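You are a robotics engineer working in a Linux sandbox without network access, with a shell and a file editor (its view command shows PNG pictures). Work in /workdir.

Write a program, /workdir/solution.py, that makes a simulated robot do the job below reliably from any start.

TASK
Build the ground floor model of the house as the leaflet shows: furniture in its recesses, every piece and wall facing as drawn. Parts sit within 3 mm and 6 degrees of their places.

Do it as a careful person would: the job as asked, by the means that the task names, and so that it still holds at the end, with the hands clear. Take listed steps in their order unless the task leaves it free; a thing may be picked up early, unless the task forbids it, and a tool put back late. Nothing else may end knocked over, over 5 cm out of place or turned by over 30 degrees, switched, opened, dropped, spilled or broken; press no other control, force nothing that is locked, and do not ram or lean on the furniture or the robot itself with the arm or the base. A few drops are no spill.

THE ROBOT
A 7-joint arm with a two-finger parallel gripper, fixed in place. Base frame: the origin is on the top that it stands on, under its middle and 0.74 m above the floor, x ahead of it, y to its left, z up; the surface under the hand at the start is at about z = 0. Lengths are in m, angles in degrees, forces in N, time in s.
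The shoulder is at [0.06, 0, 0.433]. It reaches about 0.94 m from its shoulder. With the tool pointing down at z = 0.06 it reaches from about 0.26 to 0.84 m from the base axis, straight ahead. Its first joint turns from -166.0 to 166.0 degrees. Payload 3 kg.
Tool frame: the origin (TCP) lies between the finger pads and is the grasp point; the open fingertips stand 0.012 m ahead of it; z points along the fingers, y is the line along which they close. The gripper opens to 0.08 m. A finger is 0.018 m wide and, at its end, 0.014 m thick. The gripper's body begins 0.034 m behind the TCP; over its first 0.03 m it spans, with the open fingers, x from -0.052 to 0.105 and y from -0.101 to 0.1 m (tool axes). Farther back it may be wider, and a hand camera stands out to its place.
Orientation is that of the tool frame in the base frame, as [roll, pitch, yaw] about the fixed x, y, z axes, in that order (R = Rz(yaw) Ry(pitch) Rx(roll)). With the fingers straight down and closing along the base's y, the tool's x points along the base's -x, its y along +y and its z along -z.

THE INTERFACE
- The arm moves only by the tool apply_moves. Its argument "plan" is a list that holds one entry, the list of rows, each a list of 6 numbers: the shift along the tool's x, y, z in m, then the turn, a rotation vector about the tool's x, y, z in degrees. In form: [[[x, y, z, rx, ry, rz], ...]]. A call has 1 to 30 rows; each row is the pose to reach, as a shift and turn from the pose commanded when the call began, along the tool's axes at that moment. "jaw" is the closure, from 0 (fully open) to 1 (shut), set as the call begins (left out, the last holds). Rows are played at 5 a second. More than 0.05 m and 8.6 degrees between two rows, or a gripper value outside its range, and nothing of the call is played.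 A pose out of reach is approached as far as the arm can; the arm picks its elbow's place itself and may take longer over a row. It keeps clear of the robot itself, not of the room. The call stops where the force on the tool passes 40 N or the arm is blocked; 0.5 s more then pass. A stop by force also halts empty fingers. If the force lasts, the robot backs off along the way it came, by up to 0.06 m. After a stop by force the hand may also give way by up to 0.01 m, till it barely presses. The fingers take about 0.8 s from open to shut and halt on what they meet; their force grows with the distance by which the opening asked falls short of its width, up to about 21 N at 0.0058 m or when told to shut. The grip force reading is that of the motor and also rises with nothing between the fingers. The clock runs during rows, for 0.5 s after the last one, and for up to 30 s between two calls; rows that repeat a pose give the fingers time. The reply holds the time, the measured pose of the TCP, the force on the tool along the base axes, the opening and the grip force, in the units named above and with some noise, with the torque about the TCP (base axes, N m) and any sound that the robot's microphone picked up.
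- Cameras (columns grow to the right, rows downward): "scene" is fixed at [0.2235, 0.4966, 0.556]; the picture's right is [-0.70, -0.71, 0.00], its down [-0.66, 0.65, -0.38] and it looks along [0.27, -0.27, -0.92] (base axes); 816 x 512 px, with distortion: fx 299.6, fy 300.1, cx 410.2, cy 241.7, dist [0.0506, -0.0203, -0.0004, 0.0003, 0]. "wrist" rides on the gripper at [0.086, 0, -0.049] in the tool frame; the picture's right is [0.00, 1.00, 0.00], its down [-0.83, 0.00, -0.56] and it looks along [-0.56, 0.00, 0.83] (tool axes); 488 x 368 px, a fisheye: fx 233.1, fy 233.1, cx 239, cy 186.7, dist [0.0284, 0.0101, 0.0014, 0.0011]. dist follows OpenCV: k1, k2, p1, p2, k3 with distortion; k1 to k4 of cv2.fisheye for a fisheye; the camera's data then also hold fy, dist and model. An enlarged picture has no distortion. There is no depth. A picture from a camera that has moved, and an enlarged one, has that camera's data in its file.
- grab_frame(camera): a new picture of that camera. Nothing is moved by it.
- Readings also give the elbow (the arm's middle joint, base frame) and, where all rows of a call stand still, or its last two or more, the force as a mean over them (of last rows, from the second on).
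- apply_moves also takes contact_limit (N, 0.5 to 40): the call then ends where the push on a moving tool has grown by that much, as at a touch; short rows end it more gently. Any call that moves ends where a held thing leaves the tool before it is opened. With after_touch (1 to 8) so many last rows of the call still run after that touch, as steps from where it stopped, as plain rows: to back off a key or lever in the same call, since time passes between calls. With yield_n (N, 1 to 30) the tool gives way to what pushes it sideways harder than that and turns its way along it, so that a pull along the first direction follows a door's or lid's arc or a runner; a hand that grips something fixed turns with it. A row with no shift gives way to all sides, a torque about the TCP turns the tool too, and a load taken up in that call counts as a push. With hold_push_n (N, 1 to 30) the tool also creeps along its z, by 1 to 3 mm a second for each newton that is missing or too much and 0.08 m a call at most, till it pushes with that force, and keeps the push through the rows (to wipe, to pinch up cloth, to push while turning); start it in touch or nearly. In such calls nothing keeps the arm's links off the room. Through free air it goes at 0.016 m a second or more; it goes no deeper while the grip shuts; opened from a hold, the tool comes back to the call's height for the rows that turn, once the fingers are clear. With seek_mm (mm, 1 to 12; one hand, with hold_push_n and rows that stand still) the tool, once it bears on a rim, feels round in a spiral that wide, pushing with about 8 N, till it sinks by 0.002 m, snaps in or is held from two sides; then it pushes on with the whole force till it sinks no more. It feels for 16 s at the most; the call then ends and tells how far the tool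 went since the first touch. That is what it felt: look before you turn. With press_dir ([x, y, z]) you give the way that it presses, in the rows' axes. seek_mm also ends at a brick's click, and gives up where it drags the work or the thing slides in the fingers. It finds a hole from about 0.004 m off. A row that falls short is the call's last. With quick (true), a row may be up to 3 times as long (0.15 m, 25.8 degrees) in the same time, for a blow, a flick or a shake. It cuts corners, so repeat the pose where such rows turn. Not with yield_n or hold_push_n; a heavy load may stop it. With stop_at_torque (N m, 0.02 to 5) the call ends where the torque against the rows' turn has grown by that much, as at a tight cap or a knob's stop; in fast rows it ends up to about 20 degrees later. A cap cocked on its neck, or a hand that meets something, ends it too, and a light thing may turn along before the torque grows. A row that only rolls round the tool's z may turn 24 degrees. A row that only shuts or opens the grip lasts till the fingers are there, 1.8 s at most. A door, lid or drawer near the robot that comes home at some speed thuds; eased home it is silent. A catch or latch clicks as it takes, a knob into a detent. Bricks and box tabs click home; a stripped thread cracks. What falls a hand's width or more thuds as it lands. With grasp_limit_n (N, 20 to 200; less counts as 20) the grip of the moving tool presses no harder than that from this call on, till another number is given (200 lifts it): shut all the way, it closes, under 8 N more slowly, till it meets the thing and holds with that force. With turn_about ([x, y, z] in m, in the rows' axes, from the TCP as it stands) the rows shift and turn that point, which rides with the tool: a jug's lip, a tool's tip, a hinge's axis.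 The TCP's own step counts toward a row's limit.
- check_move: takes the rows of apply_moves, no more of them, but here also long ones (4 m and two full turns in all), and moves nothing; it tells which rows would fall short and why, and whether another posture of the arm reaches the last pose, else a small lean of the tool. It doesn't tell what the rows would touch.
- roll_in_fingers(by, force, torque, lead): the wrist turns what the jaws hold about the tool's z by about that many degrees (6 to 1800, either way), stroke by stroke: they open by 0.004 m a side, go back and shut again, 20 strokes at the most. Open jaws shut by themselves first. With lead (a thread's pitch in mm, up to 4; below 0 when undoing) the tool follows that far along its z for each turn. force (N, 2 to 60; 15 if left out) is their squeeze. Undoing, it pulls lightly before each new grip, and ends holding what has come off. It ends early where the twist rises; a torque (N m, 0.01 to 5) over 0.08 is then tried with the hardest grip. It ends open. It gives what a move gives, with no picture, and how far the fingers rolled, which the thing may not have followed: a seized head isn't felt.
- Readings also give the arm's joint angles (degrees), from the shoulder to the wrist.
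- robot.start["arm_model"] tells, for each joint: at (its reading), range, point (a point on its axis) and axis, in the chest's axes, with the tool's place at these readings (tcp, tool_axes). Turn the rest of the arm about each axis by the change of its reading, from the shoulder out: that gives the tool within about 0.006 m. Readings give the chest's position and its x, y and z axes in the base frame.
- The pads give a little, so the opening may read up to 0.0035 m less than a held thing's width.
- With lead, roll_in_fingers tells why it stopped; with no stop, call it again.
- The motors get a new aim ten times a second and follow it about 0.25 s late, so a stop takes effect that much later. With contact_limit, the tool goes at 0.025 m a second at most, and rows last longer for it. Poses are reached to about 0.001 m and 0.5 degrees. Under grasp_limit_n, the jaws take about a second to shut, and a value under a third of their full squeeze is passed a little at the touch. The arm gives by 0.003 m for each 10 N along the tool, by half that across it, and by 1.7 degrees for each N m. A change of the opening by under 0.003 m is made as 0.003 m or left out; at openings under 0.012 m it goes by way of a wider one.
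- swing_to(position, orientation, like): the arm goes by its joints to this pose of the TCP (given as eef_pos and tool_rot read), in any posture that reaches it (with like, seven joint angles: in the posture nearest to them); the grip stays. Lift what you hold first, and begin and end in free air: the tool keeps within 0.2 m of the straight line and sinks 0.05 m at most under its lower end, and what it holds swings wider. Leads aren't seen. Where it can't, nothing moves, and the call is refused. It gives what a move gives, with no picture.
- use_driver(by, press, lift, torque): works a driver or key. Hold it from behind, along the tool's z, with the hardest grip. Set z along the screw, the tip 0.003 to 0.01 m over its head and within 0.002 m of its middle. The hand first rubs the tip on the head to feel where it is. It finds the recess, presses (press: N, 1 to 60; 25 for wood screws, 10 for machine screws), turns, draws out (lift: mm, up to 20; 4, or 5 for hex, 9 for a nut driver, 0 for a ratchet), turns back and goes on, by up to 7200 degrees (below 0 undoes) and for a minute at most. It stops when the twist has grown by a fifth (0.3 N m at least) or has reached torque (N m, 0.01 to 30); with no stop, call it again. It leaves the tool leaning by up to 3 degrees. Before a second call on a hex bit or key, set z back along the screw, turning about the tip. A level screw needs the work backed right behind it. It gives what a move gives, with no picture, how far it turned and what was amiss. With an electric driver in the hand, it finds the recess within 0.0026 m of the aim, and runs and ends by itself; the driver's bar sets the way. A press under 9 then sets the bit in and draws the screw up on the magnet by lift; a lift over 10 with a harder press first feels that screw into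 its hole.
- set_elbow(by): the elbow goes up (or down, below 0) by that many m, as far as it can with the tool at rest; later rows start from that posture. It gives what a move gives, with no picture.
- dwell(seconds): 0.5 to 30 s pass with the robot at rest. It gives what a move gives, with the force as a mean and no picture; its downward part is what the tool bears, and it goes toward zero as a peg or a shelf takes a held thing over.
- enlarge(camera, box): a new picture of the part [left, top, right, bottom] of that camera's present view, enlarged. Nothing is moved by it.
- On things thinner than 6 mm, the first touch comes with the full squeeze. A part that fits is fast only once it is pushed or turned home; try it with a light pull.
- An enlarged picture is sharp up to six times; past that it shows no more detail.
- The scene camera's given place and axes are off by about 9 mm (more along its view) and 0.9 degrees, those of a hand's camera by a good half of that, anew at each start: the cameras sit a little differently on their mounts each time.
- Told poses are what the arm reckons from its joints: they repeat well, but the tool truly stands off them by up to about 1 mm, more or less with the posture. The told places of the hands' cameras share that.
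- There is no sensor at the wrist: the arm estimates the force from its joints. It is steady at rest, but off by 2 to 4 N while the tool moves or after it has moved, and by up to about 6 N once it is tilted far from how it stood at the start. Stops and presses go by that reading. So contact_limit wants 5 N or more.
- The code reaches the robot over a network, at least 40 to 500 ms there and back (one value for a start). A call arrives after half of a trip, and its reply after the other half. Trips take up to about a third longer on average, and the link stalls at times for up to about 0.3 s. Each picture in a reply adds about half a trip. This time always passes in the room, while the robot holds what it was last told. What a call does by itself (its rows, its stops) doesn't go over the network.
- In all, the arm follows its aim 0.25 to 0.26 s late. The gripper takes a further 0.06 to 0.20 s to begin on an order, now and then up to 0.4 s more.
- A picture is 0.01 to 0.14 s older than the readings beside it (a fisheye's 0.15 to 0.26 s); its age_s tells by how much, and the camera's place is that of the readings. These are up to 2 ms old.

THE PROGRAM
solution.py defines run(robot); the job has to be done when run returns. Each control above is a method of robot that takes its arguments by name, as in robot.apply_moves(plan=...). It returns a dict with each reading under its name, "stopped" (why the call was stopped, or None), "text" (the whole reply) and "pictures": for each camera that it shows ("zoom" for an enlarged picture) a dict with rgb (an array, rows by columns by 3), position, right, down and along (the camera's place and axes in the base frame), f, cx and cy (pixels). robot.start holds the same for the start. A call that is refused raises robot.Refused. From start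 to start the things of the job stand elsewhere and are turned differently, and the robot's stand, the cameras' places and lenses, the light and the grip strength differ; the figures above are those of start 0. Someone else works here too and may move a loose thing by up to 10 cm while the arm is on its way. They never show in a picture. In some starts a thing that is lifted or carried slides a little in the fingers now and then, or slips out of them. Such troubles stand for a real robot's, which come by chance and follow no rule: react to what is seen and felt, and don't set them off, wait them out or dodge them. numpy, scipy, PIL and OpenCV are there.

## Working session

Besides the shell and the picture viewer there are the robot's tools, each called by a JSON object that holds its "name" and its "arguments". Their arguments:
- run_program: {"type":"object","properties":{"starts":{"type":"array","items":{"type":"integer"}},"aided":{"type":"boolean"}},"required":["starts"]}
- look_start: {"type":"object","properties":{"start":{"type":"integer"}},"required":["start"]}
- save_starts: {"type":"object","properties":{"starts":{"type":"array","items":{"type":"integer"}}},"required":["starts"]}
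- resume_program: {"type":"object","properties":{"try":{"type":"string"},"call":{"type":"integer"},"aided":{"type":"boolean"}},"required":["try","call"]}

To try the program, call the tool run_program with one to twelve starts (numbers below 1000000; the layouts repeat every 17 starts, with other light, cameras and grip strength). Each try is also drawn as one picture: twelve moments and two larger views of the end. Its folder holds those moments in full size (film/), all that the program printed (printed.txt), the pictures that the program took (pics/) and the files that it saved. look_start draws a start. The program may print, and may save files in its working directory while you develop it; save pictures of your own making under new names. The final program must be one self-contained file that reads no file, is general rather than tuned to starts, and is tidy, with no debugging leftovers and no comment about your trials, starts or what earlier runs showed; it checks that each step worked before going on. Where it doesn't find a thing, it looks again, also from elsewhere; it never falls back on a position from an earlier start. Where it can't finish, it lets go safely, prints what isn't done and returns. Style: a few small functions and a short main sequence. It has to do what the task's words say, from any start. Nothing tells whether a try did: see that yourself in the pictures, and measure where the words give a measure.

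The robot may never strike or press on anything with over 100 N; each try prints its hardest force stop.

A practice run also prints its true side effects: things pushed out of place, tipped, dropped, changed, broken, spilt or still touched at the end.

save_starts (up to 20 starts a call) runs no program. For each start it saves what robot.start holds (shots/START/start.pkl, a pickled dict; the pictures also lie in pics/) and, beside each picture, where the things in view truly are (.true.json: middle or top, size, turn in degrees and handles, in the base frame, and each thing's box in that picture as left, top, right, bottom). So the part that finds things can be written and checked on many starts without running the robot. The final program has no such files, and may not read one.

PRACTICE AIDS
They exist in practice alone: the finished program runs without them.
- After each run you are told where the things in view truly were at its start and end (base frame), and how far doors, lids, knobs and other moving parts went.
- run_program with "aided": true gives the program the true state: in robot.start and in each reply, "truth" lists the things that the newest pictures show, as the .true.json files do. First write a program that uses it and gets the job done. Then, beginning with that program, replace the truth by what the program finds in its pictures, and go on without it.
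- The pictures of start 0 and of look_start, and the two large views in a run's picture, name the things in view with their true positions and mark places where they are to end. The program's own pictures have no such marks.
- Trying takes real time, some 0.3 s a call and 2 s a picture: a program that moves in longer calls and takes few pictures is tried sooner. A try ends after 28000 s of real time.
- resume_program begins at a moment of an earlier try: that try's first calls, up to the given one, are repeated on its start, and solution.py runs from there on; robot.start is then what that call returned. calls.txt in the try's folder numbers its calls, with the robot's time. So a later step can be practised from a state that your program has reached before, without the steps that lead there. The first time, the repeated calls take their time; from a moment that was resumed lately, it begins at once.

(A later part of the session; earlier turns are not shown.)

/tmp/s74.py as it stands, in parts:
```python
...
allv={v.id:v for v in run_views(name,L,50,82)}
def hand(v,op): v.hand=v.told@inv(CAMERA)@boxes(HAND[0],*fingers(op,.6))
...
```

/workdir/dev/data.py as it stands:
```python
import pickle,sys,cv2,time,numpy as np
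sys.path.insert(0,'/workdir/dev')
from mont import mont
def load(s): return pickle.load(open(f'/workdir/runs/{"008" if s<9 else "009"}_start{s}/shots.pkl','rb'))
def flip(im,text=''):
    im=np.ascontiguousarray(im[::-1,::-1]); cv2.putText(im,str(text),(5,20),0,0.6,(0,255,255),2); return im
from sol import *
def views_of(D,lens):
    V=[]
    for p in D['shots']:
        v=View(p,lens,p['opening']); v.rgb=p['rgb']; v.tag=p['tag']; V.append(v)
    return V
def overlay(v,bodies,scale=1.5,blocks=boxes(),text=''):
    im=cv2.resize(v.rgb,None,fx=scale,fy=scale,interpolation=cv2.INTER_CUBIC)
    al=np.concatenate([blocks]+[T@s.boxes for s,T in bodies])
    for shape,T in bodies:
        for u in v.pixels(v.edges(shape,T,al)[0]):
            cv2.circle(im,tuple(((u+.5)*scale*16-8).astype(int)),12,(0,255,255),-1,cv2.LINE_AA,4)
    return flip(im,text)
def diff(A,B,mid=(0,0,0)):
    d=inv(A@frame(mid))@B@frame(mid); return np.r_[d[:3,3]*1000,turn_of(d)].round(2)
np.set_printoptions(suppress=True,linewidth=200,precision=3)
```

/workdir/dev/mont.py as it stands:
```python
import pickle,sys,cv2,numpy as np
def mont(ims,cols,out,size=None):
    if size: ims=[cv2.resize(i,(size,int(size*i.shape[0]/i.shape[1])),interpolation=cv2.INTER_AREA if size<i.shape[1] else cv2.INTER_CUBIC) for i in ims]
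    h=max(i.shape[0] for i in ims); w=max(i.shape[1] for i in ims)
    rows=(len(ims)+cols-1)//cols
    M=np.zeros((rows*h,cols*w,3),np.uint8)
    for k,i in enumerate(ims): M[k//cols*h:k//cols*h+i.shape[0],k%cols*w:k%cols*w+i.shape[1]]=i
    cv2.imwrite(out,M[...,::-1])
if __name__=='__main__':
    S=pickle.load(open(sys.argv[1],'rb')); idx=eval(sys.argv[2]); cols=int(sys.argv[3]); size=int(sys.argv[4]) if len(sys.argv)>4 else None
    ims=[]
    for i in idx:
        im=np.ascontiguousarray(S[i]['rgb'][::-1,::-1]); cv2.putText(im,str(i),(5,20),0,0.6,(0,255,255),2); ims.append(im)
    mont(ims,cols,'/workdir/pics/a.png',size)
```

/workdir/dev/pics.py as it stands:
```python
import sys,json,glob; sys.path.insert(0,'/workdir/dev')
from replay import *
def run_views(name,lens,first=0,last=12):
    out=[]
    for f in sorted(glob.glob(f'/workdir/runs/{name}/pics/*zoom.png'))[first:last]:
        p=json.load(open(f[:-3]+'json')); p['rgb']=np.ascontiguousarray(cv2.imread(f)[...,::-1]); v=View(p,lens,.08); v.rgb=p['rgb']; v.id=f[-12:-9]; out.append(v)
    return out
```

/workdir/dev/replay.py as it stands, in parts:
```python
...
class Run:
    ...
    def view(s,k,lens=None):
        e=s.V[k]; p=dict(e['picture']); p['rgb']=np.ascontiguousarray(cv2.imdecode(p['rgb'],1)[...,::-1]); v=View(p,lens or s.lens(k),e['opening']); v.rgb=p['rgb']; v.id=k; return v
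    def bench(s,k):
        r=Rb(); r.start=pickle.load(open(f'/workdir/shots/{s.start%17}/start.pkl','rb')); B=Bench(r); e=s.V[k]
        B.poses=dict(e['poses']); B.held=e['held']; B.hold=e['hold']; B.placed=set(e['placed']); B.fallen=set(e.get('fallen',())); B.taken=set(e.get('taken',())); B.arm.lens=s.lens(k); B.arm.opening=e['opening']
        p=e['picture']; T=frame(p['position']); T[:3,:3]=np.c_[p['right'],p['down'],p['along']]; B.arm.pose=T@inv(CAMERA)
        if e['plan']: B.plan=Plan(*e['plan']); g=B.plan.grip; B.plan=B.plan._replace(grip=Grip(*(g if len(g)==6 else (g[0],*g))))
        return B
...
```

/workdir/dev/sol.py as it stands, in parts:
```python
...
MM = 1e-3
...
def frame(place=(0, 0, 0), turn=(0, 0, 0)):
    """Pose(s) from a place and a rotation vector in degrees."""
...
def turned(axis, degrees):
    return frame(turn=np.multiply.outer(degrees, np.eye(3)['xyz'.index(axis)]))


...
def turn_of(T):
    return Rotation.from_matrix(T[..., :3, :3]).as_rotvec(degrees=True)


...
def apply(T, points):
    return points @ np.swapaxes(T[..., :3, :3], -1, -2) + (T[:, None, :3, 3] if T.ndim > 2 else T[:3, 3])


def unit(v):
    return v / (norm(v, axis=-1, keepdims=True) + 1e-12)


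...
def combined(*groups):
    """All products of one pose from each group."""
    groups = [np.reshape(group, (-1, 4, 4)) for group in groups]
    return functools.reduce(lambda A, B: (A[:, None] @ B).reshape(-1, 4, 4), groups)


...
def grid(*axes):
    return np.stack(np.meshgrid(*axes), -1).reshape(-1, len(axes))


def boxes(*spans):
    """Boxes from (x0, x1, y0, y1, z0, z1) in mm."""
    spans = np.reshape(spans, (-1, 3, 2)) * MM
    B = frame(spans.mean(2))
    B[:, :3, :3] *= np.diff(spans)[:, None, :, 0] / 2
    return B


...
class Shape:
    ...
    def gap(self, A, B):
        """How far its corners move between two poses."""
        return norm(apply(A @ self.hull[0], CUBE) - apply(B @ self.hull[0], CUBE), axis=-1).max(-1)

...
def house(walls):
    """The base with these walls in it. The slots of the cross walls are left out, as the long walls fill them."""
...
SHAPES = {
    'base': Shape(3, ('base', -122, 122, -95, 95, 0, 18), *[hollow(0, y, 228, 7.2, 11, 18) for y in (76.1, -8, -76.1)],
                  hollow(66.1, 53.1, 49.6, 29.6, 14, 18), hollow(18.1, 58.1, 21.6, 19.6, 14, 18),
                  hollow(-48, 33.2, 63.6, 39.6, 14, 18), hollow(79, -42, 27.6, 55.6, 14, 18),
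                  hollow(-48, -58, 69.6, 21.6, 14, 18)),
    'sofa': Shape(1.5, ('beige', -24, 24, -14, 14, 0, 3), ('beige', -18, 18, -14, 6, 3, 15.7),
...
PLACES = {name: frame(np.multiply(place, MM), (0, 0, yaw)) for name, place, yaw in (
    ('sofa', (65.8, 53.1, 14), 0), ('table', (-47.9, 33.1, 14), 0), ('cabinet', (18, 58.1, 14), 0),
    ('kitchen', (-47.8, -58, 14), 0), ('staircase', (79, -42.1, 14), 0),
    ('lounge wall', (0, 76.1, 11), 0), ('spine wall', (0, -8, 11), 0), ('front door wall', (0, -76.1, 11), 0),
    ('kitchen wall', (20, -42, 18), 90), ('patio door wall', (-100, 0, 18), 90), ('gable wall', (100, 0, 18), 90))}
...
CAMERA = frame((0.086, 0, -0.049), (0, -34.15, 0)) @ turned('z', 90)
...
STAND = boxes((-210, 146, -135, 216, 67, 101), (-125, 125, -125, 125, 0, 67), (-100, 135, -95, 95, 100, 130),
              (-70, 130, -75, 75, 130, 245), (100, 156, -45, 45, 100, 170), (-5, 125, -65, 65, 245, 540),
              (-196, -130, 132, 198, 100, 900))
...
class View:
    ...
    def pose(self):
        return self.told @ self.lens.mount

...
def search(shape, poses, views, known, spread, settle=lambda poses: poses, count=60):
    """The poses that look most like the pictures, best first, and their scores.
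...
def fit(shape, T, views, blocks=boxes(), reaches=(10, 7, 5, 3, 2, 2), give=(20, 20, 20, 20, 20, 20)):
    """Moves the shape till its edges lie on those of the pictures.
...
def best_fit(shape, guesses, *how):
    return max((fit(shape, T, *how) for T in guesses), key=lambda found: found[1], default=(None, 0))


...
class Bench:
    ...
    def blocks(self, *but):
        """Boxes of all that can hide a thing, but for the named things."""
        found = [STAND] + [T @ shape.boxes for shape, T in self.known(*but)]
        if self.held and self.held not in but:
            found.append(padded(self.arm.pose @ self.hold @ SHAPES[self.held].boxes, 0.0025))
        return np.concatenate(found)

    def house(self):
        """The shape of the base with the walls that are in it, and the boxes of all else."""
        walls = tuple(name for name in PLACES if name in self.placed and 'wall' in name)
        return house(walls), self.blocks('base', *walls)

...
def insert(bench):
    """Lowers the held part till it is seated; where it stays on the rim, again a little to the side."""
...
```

View /workdir/pics/a.png

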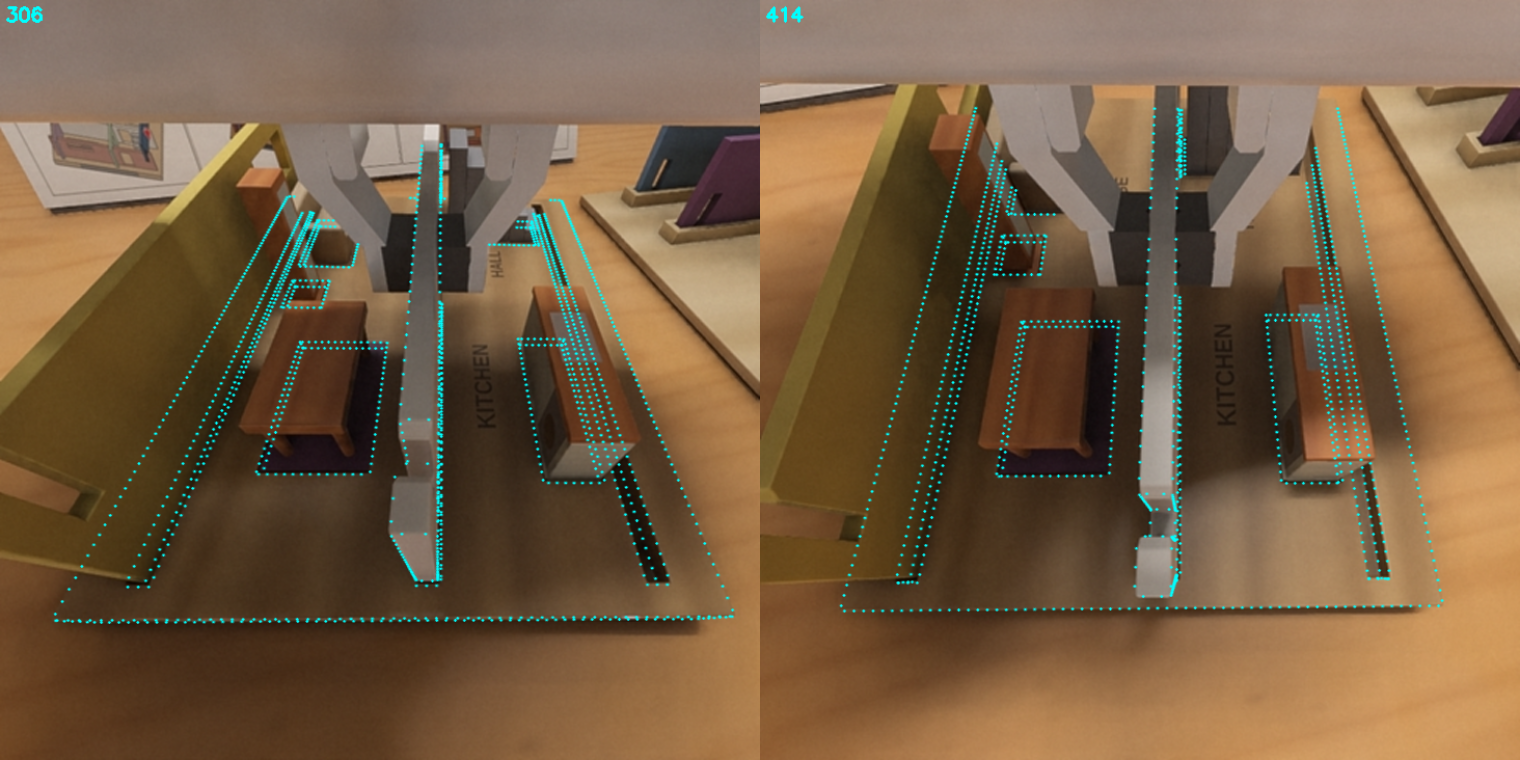

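```bash
cd /workdir && cat > solution.py <<'E'
import numpy as np
from scipy.spatial.transform import Rotation
def run(robot):
    def show(tag,r):
        print(tag,r['eef_pos'],r['tool_rot'],'F',r['force'],'T',r.get('ft_torque'),'w',r['grip_width'],r.get('stopped'))
        for t in r.get('truth',[]):
            if t['name'] in ('spine wall','model base'): print('    ',{k:v for k,v in t.items() if k in ('name','centre','middle','yaw','tilt','axes')})
    r=robot.start; show('start',r); print(r['joint angles'])
    def move(r,dz,step,**k):
        R=Rotation.from_euler('xyz',r['tool_rot'],degrees=True).as_matrix(); n=int(abs(dz)/step)+1
        rows=[[*(R.T@[0,0,dz*min(i,n)/n]),0,0,0] for i in range(1,n+4)]
        return robot.apply_moves(plan=[[[float(x) for x in row] for row in rows]],**k)
    for i in range(8):
        r=move(r,-0.002,0.0015,contact_limit=6); show(i,r)
    for i in range(2):
        r=move(r,0.014,0.004); show('up',r)
        r=move(r,-0.002,0.004); show('dn',r)
        r=move(r,-0.014,0.0015,contact_limit=6); show('down',r)
E
sed -n 236,270p runs/028_start74/calls.txt | tr '\n' ';'
```

```text
236 647.4 s enlarge;237 653.4 s apply_moves;238 654.5 s swing_to;239 655.6 s dwell;240 655.6 s enlarge;241 677.1 s apply_moves;242 683.8 s apply_moves;243 690.3 s apply_moves;244 696.3 s apply_moves;245 698.5 s swing_to;246 699.6 s dwell;247 699.6 s enlarge;248 703.0 s apply_moves;249 705.1 s apply_moves;250 707.7 s apply_moves;251 714.4 s apply_moves;252 718.5 s apply_moves;253 718.6 s enlarge;254 725.7 s apply_moves;255 725.8 s enlarge;256 727.3 s apply_moves;257 728.9 s apply_moves;258 730.5 s apply_moves;259 732.0 s apply_moves;260 733.6 s apply_moves;261 735.1 s apply_moves;262 736.9 s apply_moves;263 738.2 s apply_moves;264 738.3 s enlarge;265 739.8 s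 apply_moves;266 741.4 s apply_moves;267 742.8 s apply_moves;268 744.4 s apply_moves;269 745.8 s apply_moves;270 745.8 s enlarge;
```

{"name": "resume_program", "arguments": {"try": "028_start74", "call": 279, "aided": true}}

```text
start 74: the program ran to its end; ended at 781 s after 14 calls; force stops 0; side effects: house spine is still touched; picture: runs/029_start74/film.png
truly, at the start (base frame, m): model base middle [0.497, 0.292, 0.009], turned 78.0 degrees; front door wall middle [0.12, 0.305, 0.04], turned 1.0 degrees; spine wall middle [0.119, 0.355, 0.04], turned 1.0 degrees; lounge wall middle [0.119, 0.405, 0.04], turned 1.0 degrees; kitchen wall middle [0.767, 0.297, 0.036], turned 1.0 degrees; patio door wall middle [0.766, 0.347, 0.036], turned 1.0 degrees; gable wall middle [0.766, 0.397, 0.036], turned 1.0 degrees; model table middle [0.278, 0.259, 0.015], turned 91.0 degrees; model kitchen middle [0.302, 0.08, 0.017], turned -33.0 degrees; model cabinet middle [0.722, 0.094, 0.029], turned -39.0 degrees; model sofa middle [0.767, 0.252, 0.025], turned -93.0 degrees; model staircase middle [0.884, 0.197, 0.034], turned 104.0 degrees; leaflet middle [0.462, 0.576, 0.133], turned 2.0 degrees; parts board middle [0.767, 0.292, 0.009], turned 1.0 degrees
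truly, at the end (base frame, m): model base middle [0.497, 0.292, 0.009], turned 78.0 degrees; front door wall middle [0.12, 0.305, 0.04], turned 1.0 degrees; spine wall middle [0.506, 0.292, 0.046], turned 78.0 degrees; lounge wall middle [0.423, 0.308, 0.043], turned 78.0 degrees; kitchen wall middle [0.767, 0.297, 0.036], turned 1.0 degrees; patio door wall middle [0.766, 0.347, 0.036], turned 1.0 degrees; gable wall middle [0.766, 0.397, 0.036], turned 1.0 degrees; model table middle [0.456, 0.252, 0.029], turned 78.0 degrees; model kitchen middle [0.544, 0.234, 0.031], turned -102.0 degrees; model cabinet middle [0.444, 0.321, 0.043], turned 78.0 degrees; model sofa middle [0.459, 0.368, 0.031], turned 78.0 degrees; model staircase middle [0.555, 0.361, 0.04], turned 78.0 degrees; parts board middle [0.767, 0.292, 0.009], turned 1.0 degrees; leaflet middle [0.462, 0.576, 0.133], turned 2.0 degrees; parts board middle [0.12, 0.3, 0.009], turned 1.0 degrees
', 'centre': [0.497, 0.292, 0.009], 'yaw': 78.0, 'tilt': 0}
     {'name': 'spine wall', 'centre': [0.505, 0.292, 0.046], 'yaw': 78.0, 'tilt': 2}
7 [0.4985, 0.2625, 0.0681] [-179.2, 0.6, -101.9] F [0.2, 0.8, 0.8] T [-0.23, 0.23, 0.0] w 0.0056 stopped in row 3: the force on the tool changed by as much as was asked; the commanded pose now lies on the row's line, as far along as the tool got
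     {'name': 'model base', 'centre': [0.497, 0.292, 0.009], 'yaw': 78.0, 'tilt': 0}
     {'name': 'spine wall', 'centre': [0.505, 0.292, 0.046], 'yaw': 78.0, 'tilt': 2}
up [0.4983, 0.2623, 0.0821] [-179.2, 0.6, -101.9] F [0.1, 0.4, -0.4] T [0.0, 0.16, 0.01] w 0.0056 None
     {'name': 'model base', 'centre': [0.497, 0.292, 0.009], 'yaw': 78.0, 'tilt': 0}
     {'name': 'spine wall', 'centre': [0.505, 0.292, 0.06], 'yaw': 78.0, 'tilt': 2}
dn [0.4983, 0.2622, 0.0801] [-179.2, 0.6, -101.9] F [0.6, 2.0, 0.9] T [-0.19, 0.23, 0.09] w 0.0056 None
     {'name': 'model base', 'centre': [0.497, 0.292, 0.009], 'yaw': 78.0, 'tilt': 0}
     {'name': 'spine wall', 'centre': [0.505, 0.292, 0.058], 'yaw': 78.0, 'tilt': 2}
down [0.4988, 0.2623, 0.0683] [-179.2, 0.6, -101.9] F [-0.3, 1.0, 0.5] T [-0.03, 0.16, 0.23] w 0.0056 stopped in row 10: the force on the tool changed by as much as was asked; the commanded pose now lies on the row's line, as far along as the tool got
     {'name': 'model base', 'centre': [0.497, 0.292, 0.009], 'yaw': 78.0, 'tilt': 0}
     {'name': 'spine wall', 'centre': [0.505, 0.292, 0.046], 'yaw': 78.0, 'tilt': 2}
up [0.4984, 0.2621, 0.0822] [-179.2, 0.6, -101.9] F [-0.3, 1.9, -0.5] T [-0.12, 0.02, -0.03] w 0.0056 None
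     {'name': 'model base', 'centre': [0.497, 0.292, 0.009], 'yaw': 78.0, 'tilt': 0}
     {'name': 'spine wall', 'centre': [0.505, 0.292, 0.06], 'yaw': 78.0, 'tilt': 2}
dn [0.4985, 0.2622, 0.08] [-179.2, 0.6, -101.9] F [0.4, 1.3, 0.8] T [0.09, -0.01, 0.07] w 0.0056 None
     {'name': 'model base', 'centre': [0.497, 0.292, 0.009], 'yaw': 78.0, 'tilt': 0}
     {'name': 'spine wall', 'centre': [0.505, 0.292, 0.058], 'yaw': 78.0, 'tilt': 2}
down [0.4988, 0.2624, 0.0684] [-179.2, 0.6, -101.9] F [-0.9, 2.5, 0.6] T [-0.32, 0.01, -0.01] w 0.0056 stopped in row 11: the force on the tool changed by as much as was asked; the commanded pose now lies on the row's line, as far along as the tool got
     {'name': 'model base', 'centre': [0.497, 0.292, 0.009], 'yaw': 78.0, 'tilt': 0}
     {'name': 'spine wall', 'centre': [0.506, 0.292, 0.046], 'yaw': 78.0, 'tilt': 2}
```

```bash
cd /workdir && cp dev/final_v2.py solution.py; cut -c1-130 runs/029_start74/printed.txt | grep -v "model base" | head -24
```

```text
start [0.4976, 0.2627, 0.0712] [-179.3, 0.3, -102.0] F [0.1, 0.1, -0.2] T [0.03, -0.17, 0.16] w 0.0056 None
     {'name': 'spine wall', 'centre': [0.505, 0.292, 0.049], 'yaw': 78.0, 'tilt': 2}
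[28.1, 37.3, 1.9, 130.3, -6.9, 11.8, -41.7]
0 [0.4976, 0.2626, 0.0689] [-179.1, 0.4, -101.9] F [0.9, -0.3, 1.0] T [0.17, -0.05, 0.12] w 0.0056 None
     {'name': 'spine wall', 'centre': [0.505, 0.292, 0.047], 'yaw': 78.0, 'tilt': 2}
1 [0.4976, 0.2627, 0.0682] [-179.1, 0.6, -101.9] F [-1.0, 2.2, 2.3] T [-0.19, -0.05, 0.03] w 0.0056 stopped in row 4: the force on
     {'name': 'spine wall', 'centre': [0.505, 0.292, 0.046], 'yaw': 78.0, 'tilt': 2}
2 [0.4977, 0.2625, 0.0682] [-179.2, 0.6, -101.9] F [0.3, 0.7, 0.9] T [-0.22, 0.03, -0.07] w 0.0056 stopped in row 3: the force on 
     {'name': 'spine wall', 'centre': [0.505, 0.292, 0.046], 'yaw': 78.0, 'tilt': 2}
3 [0.4979, 0.2625, 0.0682] [-179.2, 0.6, -101.9] F [1.1, 1.0, 0.0] T [-0.19, -0.01, -0.06] w 0.0056 stopped in row 3: the force on
     {'name': 'spine wall', 'centre': [0.505, 0.292, 0.046], 'yaw': 78.0, 'tilt': 2}
4 [0.4979, 0.2624, 0.0682] [-179.2, 0.6, -101.9] F [-0.2, 1.4, 1.0] T [-0.27, 0.1, -0.16] w 0.0056 stopped in row 3: the force on 
     {'name': 'spine wall', 'centre': [0.505, 0.292, 0.046], 'yaw': 78.0, 'tilt': 2}
5 [0.498, 0.2624, 0.0682] [-179.2, 0.6, -102.0] F [0.7, 1.7, 1.2] T [-0.21, 0.07, -0.11] w 0.0056 stopped in row 4: the force on t
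     {'name': 'spine wall', 'centre': [0.505, 0.292, 0.046], 'yaw': 78.0, 'tilt': 2}
6 [0.4985, 0.2626, 0.0681] [-179.2, 0.6, -101.9] F [1.0, 1.2, 1.7] T [-0.14, 0.16, -0.04] w 0.0056 stopped in row 4: the force on 
     {'name': 'spine wall', 'centre': [0.505, 0.292, 0.046], 'yaw': 78.0, 'tilt': 2}
7 [0.4985, 0.2625, 0.0681] [-179.2, 0.6, -101.9] F [0.2, 0.8, 0.8] T [-0.23, 0.23, 0.0] w 0.0056 stopped in row 3: the force on th
     {'name': 'spine wall', 'centre': [0.505, 0.292, 0.046], 'yaw': 78.0, 'tilt': 2}
up [0.4983, 0.2623, 0.0821] [-179.2, 0.6, -101.9] F [0.1, 0.4, -0.4] T [0.0, 0.16, 0.01] w 0.0056 None
     {'name': 'spine wall', 'centre': [0.505, 0.292, 0.06], 'yaw': 78.0, 'tilt': 2}
dn [0.4983, 0.2622, 0.0801] [-179.2, 0.6, -101.9] F [0.6, 2.0, 0.9] T [-0.19, 0.23, 0.09] w 0.0056 None
     {'name': 'spine wall', 'centre': [0.505, 0.292, 0.058], 'yaw': 78.0, 'tilt': 2}
down [0.4988, 0.2623, 0.0683] [-179.2, 0.6, -101.9] F [-0.3, 1.0, 0.5] T [-0.03, 0.16, 0.23] w 0.0056 stopped in row 10: the force
```

```bash
cd /workdir && cat > /tmp/s74b.py <<'E'
exec(open('/tmp/s74.py').read().split("sh=SHAPES")[0])
sh=SHAPES['spine wall']; ims=[]; P=base0@PLACES['spine wall']
v=allv['306']; hand(v,.005)
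for z in (7,9,11,13,15.6):
    g=P@frame((.001,.0004,z*MM),(.2,-2,0))
    for give in ((1,1,1,.3,1,.3),(3,3,3,1,3,1)):
        T,q=fit(sh,g,[v],STAND,(14,10,7,5,3,2,2),give); T2,q2=fit(sh,g,[v],STAND,(3,2,2),give)
        print(z,'q %.2f'%q,((inv(P)@T)[:3,3]*1000).round(1),turn_of(inv(P)@T).round(2),'| q %.2f'%q2,((inv(P)@T2)[:3,3]*1000).round(1),turn_of(inv(P)@T2).round(2))
for z in (9,15.6):
    g=P@frame((.001 if z==9 else -.0006,.0004,z*MM),(.2,-1.9,0)); im=overlay(v,[(sh,g)],3,text=str(z)); h,w=im.shape[:2]
    ims.append(im[int(h*.12):int(h*.82),int(w*.45):int(w*.68)])
raw=cv2.resize(v.rgb,None,fx=3,fy=3,interpolation=cv2.INTER_CUBIC)[::-1,::-1]; ims.append(raw[int(h*.12):int(h*.82),int(w*.45):int(w*.68)])
mont(ims,3,'pics/a.png')
print('tool on wall',[(i,((inv(P)@allv[i].told@inv(CAMERA))[:3,3]*1000).round(1)) for i in ('295','297')])
E
python3 /tmp/s74b.py
```

```text
mount [ -5.1  -1.4 -12.9] [-0.16 -0.29  0.03]
7 q 0.71 [0.1 0.5 7.3] [ 0.23 -2.05 -0.01] | q 0.71 [0.1 0.5 7.3] [ 0.24 -2.03 -0.01]
7 q 0.75 [-0.6  0.5 11.7] [ 0.14 -1.41  0.01] | q 0.74 [-0.   0.5  8.6] [ 0.22 -2.22  0.01]
9 q 0.72 [0.1 0.5 9.1] [ 0.2  -2.33  0.01] | q 0.71 [-0.   0.5  9.3] [ 0.2  -1.94  0.02]
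9 q 0.80 [-0.8  0.4 13.4] [ 0.18 -1.32 -0.02] | q 0.77 [-0.5  0.4 12.8] [ 0.17 -1.7  -0.01]
11 q 0.73 [-0.2  0.5 11.5] [ 0.19 -1.49  0.  ] | q 0.73 [-0.2  0.5 11.4] [ 0.19 -1.54  0.  ]
11 q 0.80 [-0.7  0.4 14.4] [ 0.21 -1.53 -0.03] | q 0.80 [-0.7  0.4 14.4] [ 0.2  -1.52 -0.03]
13 q 0.78 [-0.4  0.4 13.4] [ 0.2  -1.58 -0.03] | q 0.79 [-0.4  0.4 13.4] [ 0.2  -1.59 -0.03]
13 q 0.81 [-0.7  0.4 15. ] [ 0.22 -1.69 -0.04] | q 0.81 [-0.7  0.4 15. ] [ 0.22 -1.69 -0.04]
15.6 q 0.81 [-0.4  0.4 15.6] [ 0.23 -1.98 -0.04] | q 0.77 [-0.3  0.4 15.6] [ 0.28 -1.32 -0.04]
15.6 q 0.82 [-0.6  0.4 15.8] [ 0.24 -1.94 -0.04] | q 0.79 [-0.9  0.4 15.3] [ 0.3  -0.8  -0.04]
tool on wall [('295', array([-31.9,  -0.1, 133.5])), ('297', array([-29.5,   1.4,  63.8]))]
```

View /workdir/pics/a.png

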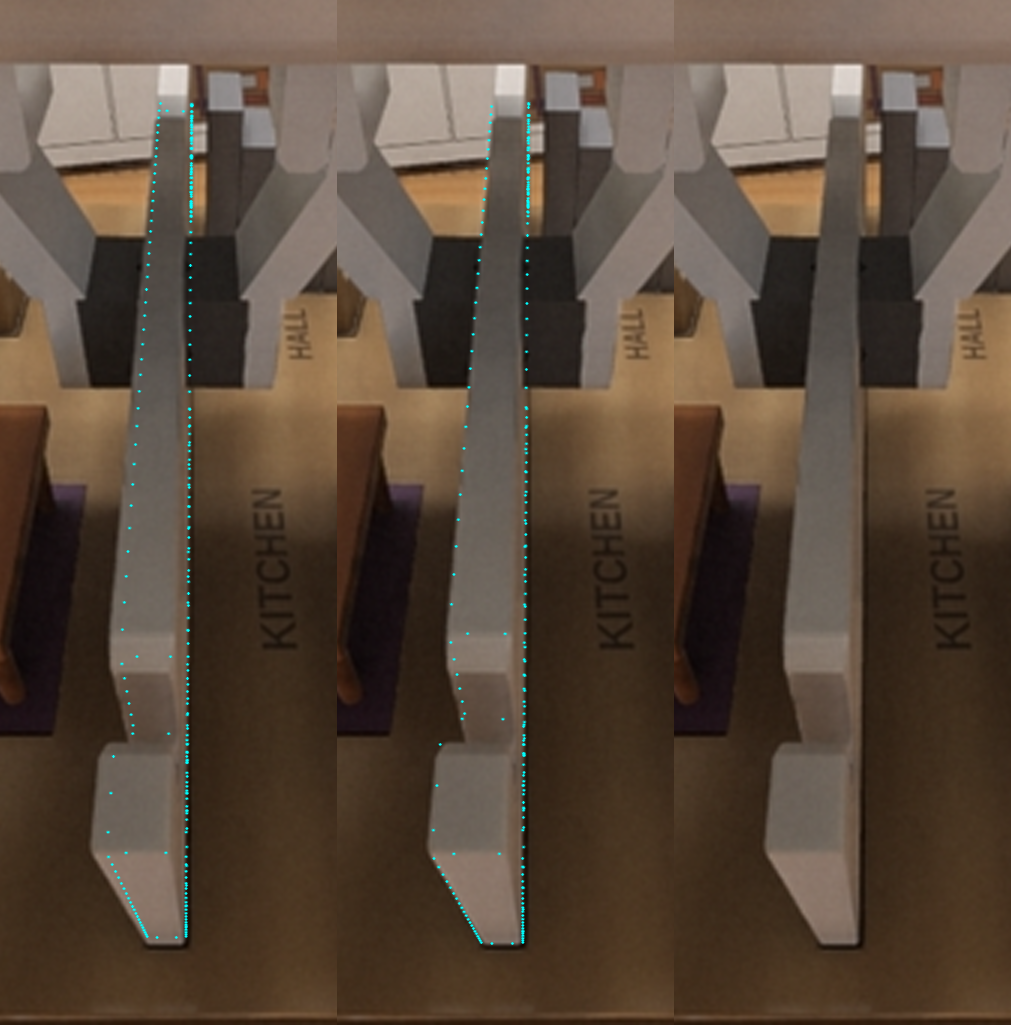

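```bash
cd /workdir && cat > /tmp/s74c.py <<'E'
exec(open('/tmp/s74.py').read().split("sh=SHAPES")[0])
sh=SHAPES['spine wall']; P=base0@PLACES['spine wall']
t=allv['295'].told@inv(CAMERA); print(((inv(P)@t)).round(3))
hold0=inv(frame((-.032,0,.0535))@np.diag([-1,1,-1,1.]))
pivots=turned('y',[-24,-16,-10,-5,0,5,10,16,24]); slides=combined(frame(grid([-5,0,5],[0],[0,5,10,15])*MM),pivots)
def dd(A,B): d=inv(A)@B; return np.r_[d[:3,3]*1000,turn_of(d)].round(1)
for i in ('295','297','306','344'):
    v=allv[i]; hand(v,.005); tool=v.told@inv(CAMERA); T0=tool@hold0; how=[v],STAND,(14,10,7,5,3,2,2)
    for give in ((1,1,1,.3,1,.3),(1,1,1,.1,1,.3)):
        T,q=fit(sh,T0,*how,give); print(i,give,'q %.2f'%q,dd(T0,T))
    for give in ((3,3,3,.9,3,.9),(3,1,3,.3,3,.3),(3,1,3,.1,3,.3)):
        T,q=best_fit(sh,tool@slides@hold0,*how,give); print('   slid',give,'q %.2f'%q,dd(T0,T))
E
python3 /tmp/s74c.py; grep -h -E "fit (sight|best fit_held) .*wall" runs/02[0-5]*/log.txt | awk '{print}' | python3 -c "
import sys,re,numpy as np
np.set_printoptions(suppress=True,precision=2,linewidth=200)
R={}
for l in sys.stdin:
    m=re.search(r'fit (sight|best fit_held) (.*) v .* q (\S+) \[(.*)\]',l); R.setdefault((m[1],m[2]),[]).append([float(m[3]),*map(float,m[4].split())])
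for k,v in sorted(R.items()):
    v=np.array(v); print(k,len(v),'q',np.percentile(v[:,0],[0,10,50,90]),'mean',v[:,1:].mean(0),'p90',np.percentile(abs(v[:,1:]),90,axis=0))
"
```

```text
mount [ -5.1  -1.4 -12.9] [-0.16 -0.29  0.03]
[[-1.     0.007 -0.002 -0.032]
 [ 0.007  1.    -0.    -0.   ]
 [ 0.002 -0.    -1.     0.133]
 [ 0.     0.     0.     1.   ]]
295 (1, 1, 1, 0.3, 1, 0.3) q 0.56 [-2.4 -0.7  0.4 -0.1  0.3  0. ]
295 (1, 1, 1, 0.1, 1, 0.3) q 0.56 [-2.4 -0.6  0.3  0.   0.4 -0. ]
   slid (3, 3, 3, 0.9, 3, 0.9) q 0.75 [-2.9 -0.2  5.5  0.9 -0.8  0. ]
   slid (3, 1, 3, 0.3, 3, 0.3) q 0.71 [-3.6 -0.9  3.7 -0.   0.   0.1]
   slid (3, 1, 3, 0.1, 3, 0.3) q 0.71 [-3.7 -0.9  3.9 -0.   0.   0.1]
297 (1, 1, 1, 0.3, 1, 0.3) q 0.64 [-2.1 -0.1  0.   0.2  0.2 -0. ]
297 (1, 1, 1, 0.1, 1, 0.3) q 0.66 [-2.  -0.2 -0.3  0.  -0.1 -0.1]
   slid (3, 3, 3, 0.9, 3, 0.9) q 0.81 [-3.   0.1  5.2  0.9 -0.4  0.1]
   slid (3, 1, 3, 0.3, 3, 0.3) q 0.75 [-3.  -0.2  3.9  0.4 -0.5  0.1]
   slid (3, 1, 3, 0.1, 3, 0.3) q 0.68 [-2.4 -0.1 -1.6 -0.   0.1 -0. ]
306 (1, 1, 1, 0.3, 1, 0.3) q 0.71 [-1.9 -0.2 -0.2  0.1 -0.3 -0.1]
306 (1, 1, 1, 0.1, 1, 0.3) q 0.71 [-1.8 -0.2 -0.4  0.  -0.4 -0.1]
   slid (3, 3, 3, 0.9, 3, 0.9) q 0.81 [-2.6 -0.   5.2  0.9 -0.8  0.1]
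   slid (3, 1, 3, 0.3, 3, 0.3) q 0.76 [-2.7 -0.3  4.1  0.4 -0.6  0.1]
   slid (3, 1, 3, 0.1, 3, 0.3) q 0.72 [-2.  -0.1 -1.5  0.  -0.2 -0.1]
344 (1, 1, 1, 0.3, 1, 0.3) q 0.65 [-1.3 -0.1 -0.2  0.2 -0.2  0. ]
344 (1, 1, 1, 0.1, 1, 0.3) q 0.66 [-1.2 -0.2 -0.4  0.  -0.5 -0.1]
   slid (3, 3, 3, 0.9, 3, 0.9) q 0.81 [-1.7  0.   5.6  0.9 -1.9  0.1]
   slid (3, 1, 3, 0.3, 3, 0.3) q 0.74 [-1.7 -0.2  3.9  0.4 -1.5  0.1]
   slid (3, 1, 3, 0.1, 3, 0.3) q 0.69 [-1.  -0.2 -0.6  0.  -1.7 -0. ]
('best fit_held', 'gable wall') 2 q [0.64 0.64 0.65 0.66] mean [ 17.55   0.4   -0.2    0.25 -13.7    0.1 ] p90 [28.47  0.72  3.46  0.95 22.9   0.1 ]
('best fit_held', 'kitchen wall') 2 q [0.75 0.76 0.79 0.83] mean [ 0.05 -0.5   4.8   0.05  0.15  0.  ] p90 [0.29 1.3  5.2  1.29 0.19 0.  ]
('best fit_held', 'patio door wall') 1 q [0.62 0.62 0.62 0.62] mean [ 0.1 -4.6 -0.1  0.3 -0.4  0.3] p90 [0.1 4.6 0.1 0.3 0.4 0.3]
('best fit_held', 'spine wall') 2 q [0.65 0.66 0.7  0.73] mean [ 0.3   0.4  10.9  -0.65 -0.8   0.05] p90 [ 0.84  0.56 14.02  1.01  1.64  0.09]
('sight', 'front door wall') 82 q [0.61 0.69 0.79 0.86] mean [ 0.12  0.04  0.04 -0.03 -0.03 -0.01] p90 [0.69 0.4  0.5  0.2  0.4  0.1 ]
('sight', 'gable wall') 85 q [0.33 0.71 0.78 0.86] mean [-0.07  0.03 -0.01  0.02  0.04 -0.  ] p90 [0.6  0.46 0.4  0.2  0.3  0.2 ]
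('sight', 'kitchen wall') 56 q [0.48 0.69 0.77 0.83] mean [-0.04 -0.01  0.15  0.01  0.08 -0.  ] p90 [0.4 0.4 0.4 0.2 0.3 0.1]
('sight', 'lounge wall') 81 q [0.56 0.71 0.8  0.85] mean [-0.03 -0.01  0.05  0.02 -0.02 -0.02] p90 [0.5 0.4 0.5 0.2 0.5 0.2]
('sight', 'patio door wall') 90 q [0.61 0.7  0.81 0.87] mean [-0.09 -0.01 -0.07  0.01 -0.03  0.  ] p90 [0.7  0.4  0.4  0.11 0.4  0.11]
('sight', 'spine wall') 66 q [0.61 0.69 0.79 0.85] mean [ 0.01  0.05  0.25  0.02  0.02 -0.02] p90 [0.7  0.4  0.6  0.1  0.45 0.2 ]
```

```bash
cd /workdir && cat > /tmp/s74d.py <<'E'
exec(open('/tmp/s74.py').read().split("sh=SHAPES")[0])
order=list(PLACES)
B.poses={'base':base0}; B.placed=set(order[:6])
for n in order[:6]: B.poses[n]=base0@PLACES[n]
sh,bl=B.house()
for v in vs[8:12]:
    T,q=fit(SHAPES['base'],base0,[v],STAND,(14,10,7,5,3,2,2)); print(v.id,'q %.2f'%q,'dist %.0f'%(norm(v.eye-base0[:3,3])*1000),'f',round(v.f),(v.pose[:3,:3].T@(T[:3,3]-base0[:3,3])*1000).round(1),((inv(base0)@T)[:3,3]*1000).round(1),turn_of(inv(base0)@T).round(2))
for i in ('295','297','306','344','391','393','412','414','426','431'):
    v=allv[i]; hand(v,.005); tool=v.told@inv(CAMERA)
    wallbox=tool@boxes((-150,100,-4,4,-15,60))
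    T,q=fit(sh,base0,[v],np.r_[bl,wallbox],(14,10,7,5,3,2,2)); print(i,'q %.2f'%q,'dist %.0f'%(norm(v.eye-base0[:3,3])*1000),'f',round(v.f),(v.pose[:3,:3].T@(T[:3,3]-base0[:3,3])*1000).round(1),((inv(base0)@T)[:3,3]*1000).round(1),turn_of(inv(base0)@T).round(2))
E
python3 /tmp/s74d.py; cat runs/028_start74/pics/306_zoom.json; cat runs/028_start74/pics/000_wrist.json
```

```text
mount [ -5.1  -1.4 -12.9] [-0.16 -0.29  0.03]
039 q 0.85 dist 306 f 416 [0.1 0.1 0.4] [-0.2  0.1 -0.3] [-0.05 -0.12 -0.04]
048 q 0.78 dist 307 f 418 [ 0.1 -0.3  0. ] [ 0.2  0.  -0.2] [-0.26 -0.04 -0.01]
054 q 0.76 dist 308 f 418 [-0.  -0.1 -0. ] [-0.1  0.1  0. ] [ 0.02 -0.01  0.07]
059 q 0.79 dist 305 f 418 [ 0.  -0.3  0.4] [-0.1  0.  -0.5] [-0.08 -0.23 -0.04]
295 q 0.80 dist 240 f 241 [ 0.1  0.  -0.4] [-0.2  0.1  0.3] [0.16 0.18 0.02]
297 q 0.78 dist 183 f 220 [ 0.6 -0.1 -0.4] [-0.4  0.6  0.3] [0.08 0.05 0.03]
306 q 0.76 dist 182 f 217 [ 0.2  0.1 -0.5] [-0.3  0.2  0.5] [0.03 0.04 0.  ]
344 q 0.78 dist 183 f 222 [ 0.2 -0.2 -0.6] [-0.5  0.2  0.4] [0.14 0.01 0.03]
391 q 0.83 dist 342 f 470 [-0.  -0.3  0.2] [ 0.2 -0.2 -0.2] [-0.12  0.25 -0.05]
393 q 0.85 dist 333 f 475 [-0.2 -0.2 -0.3] [-0.1 -0.4  0. ] [-0.21  0.02 -0.08]
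412 q 0.80 dist 251 f 258 [ 0.3 -0.3 -0. ] [-0.3  0.3 -0.1] [-0.25  0.21 -0.08]
414 q 0.78 dist 194 f 260 [ 0.1 -0.3 -0.2] [-0.3  0.1  0.1] [-0.15  0.16 -0.08]
426 q 0.77 dist 218 f 280 [ 0.3 -0.  -0. ] [-0.   0.3  0. ] [-0.38  0.2  -0.07]
431 q 0.69 dist 322 f 472 [ 0.1 -0.1 -0.6] [-0.1  0.5  0.4] [ 0.04  0.14 -0.15]
{"position": [0.4792, 0.1765, 0.121], "right": [-0.9778, 0.2092, -0.0122], "down": [0.1642, 0.8012, 0.5756], "along": [0.1301, 0.5608, -0.8177], "f": 217.3, "cx": 201.3, "cy": 233.8, "age_s": 0.178}{"position": [0.3702, 0.3246, 0.3657], "right": [-0.0027, 1.0, 0.0007], "down": [0.8259, 0.0018, 0.5639], "along": [0.5639, 0.0021, -0.8259], "f": 233.1, "cx": 239.0, "cy": 186.7, "fy": 233.1, "dist": [0.0284, 0.0101, 0.0014, 0.0011], "model": "fisheye", "age_s": 0.201}
```

```bash
cd /workdir && cat > /tmp/fh.py <<'E'
import sys,re,time; sys.path.insert(0,'/workdir/dev')
from replay import *
pivots=turned('y',[-24,-16,-10,-5,0,5,10,16,24]); slides=combined(frame(grid([-5,0,5],[0],[0,5,10,15])*MM),pivots)
cases=[]
for d in sorted(glob.glob('runs/02[2-5]*')):
    try: R=Run(d[5:])
    except Exception: continue
    for k,e in enumerate(R.V[:-1]):
        if e['held'] and R.V[k+1]['held']==e['held'] and R.V[k-1]['held']!=e['held'] and e['plan'] and e['plan'][3]: cases.append((d[5:],k))
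    del R
rng=np.random.default_rng(1); cases=sorted([cases[i] for i in rng.permutation(len(cases))[:120]])[int(sys.argv[1])::2]
out=[]; last=None; rng=np.random.default_rng(int(sys.argv[1]))
for name,k in cases:
    if name!=last: R=Run(name); last=name
    B=R.bench(k); v=R.view(k); shape=SHAPES[B.held]; tool=B.arm.pose; good=tool@R.V[k+1]['hold']; true_hold=B.hold
    across=abs(B.hold[1,:3])>.7; give=np.r_[1,1,1,np.where(across,1,.3)]; loose=np.r_[np.where(across,1,3),np.where(across,3,.3)]
    how=[v],B.blocks(B.held),(14,10,7,5,3,2,2); res=[]
    lever=(inv(tool)@good@frame(shape.middle))[0,3]
    down=tool[:3,:3].T@[0,0,-1]*[1,0,1]
    S=frame(unit(down)*rng.uniform(3,12)*MM)@turned('y',-np.sign(lever)*rng.uniform(0,12)*(abs(lever)>.01))
    for hold in (true_hold,inv(S)@true_hold):
        T0=tool@hold; first=fit(shape,T0,*how,give); z0=apply(T0,shape.middle)[2]
        rec=lambda f:(f[1],shape.gap(f[0],good)*1000,(apply(f[0],shape.middle)[2]-z0)*1000)
        res.append((rec(first),[[rec(fit(shape,g,*how,gv)) for g in tool@slides@hold] for gv in (3*give,loose)]))
    out.append((name,k,B.held,res)); pickle.dump(out,open(f'/tmp/fh{sys.argv[1]}.pkl','wb'))
E
export OMP_NUM_THREADS=1; (python3 /tmp/fh.py 0 & python3 /tmp/fh.py 1; wait)
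```

```text
(no output)
```

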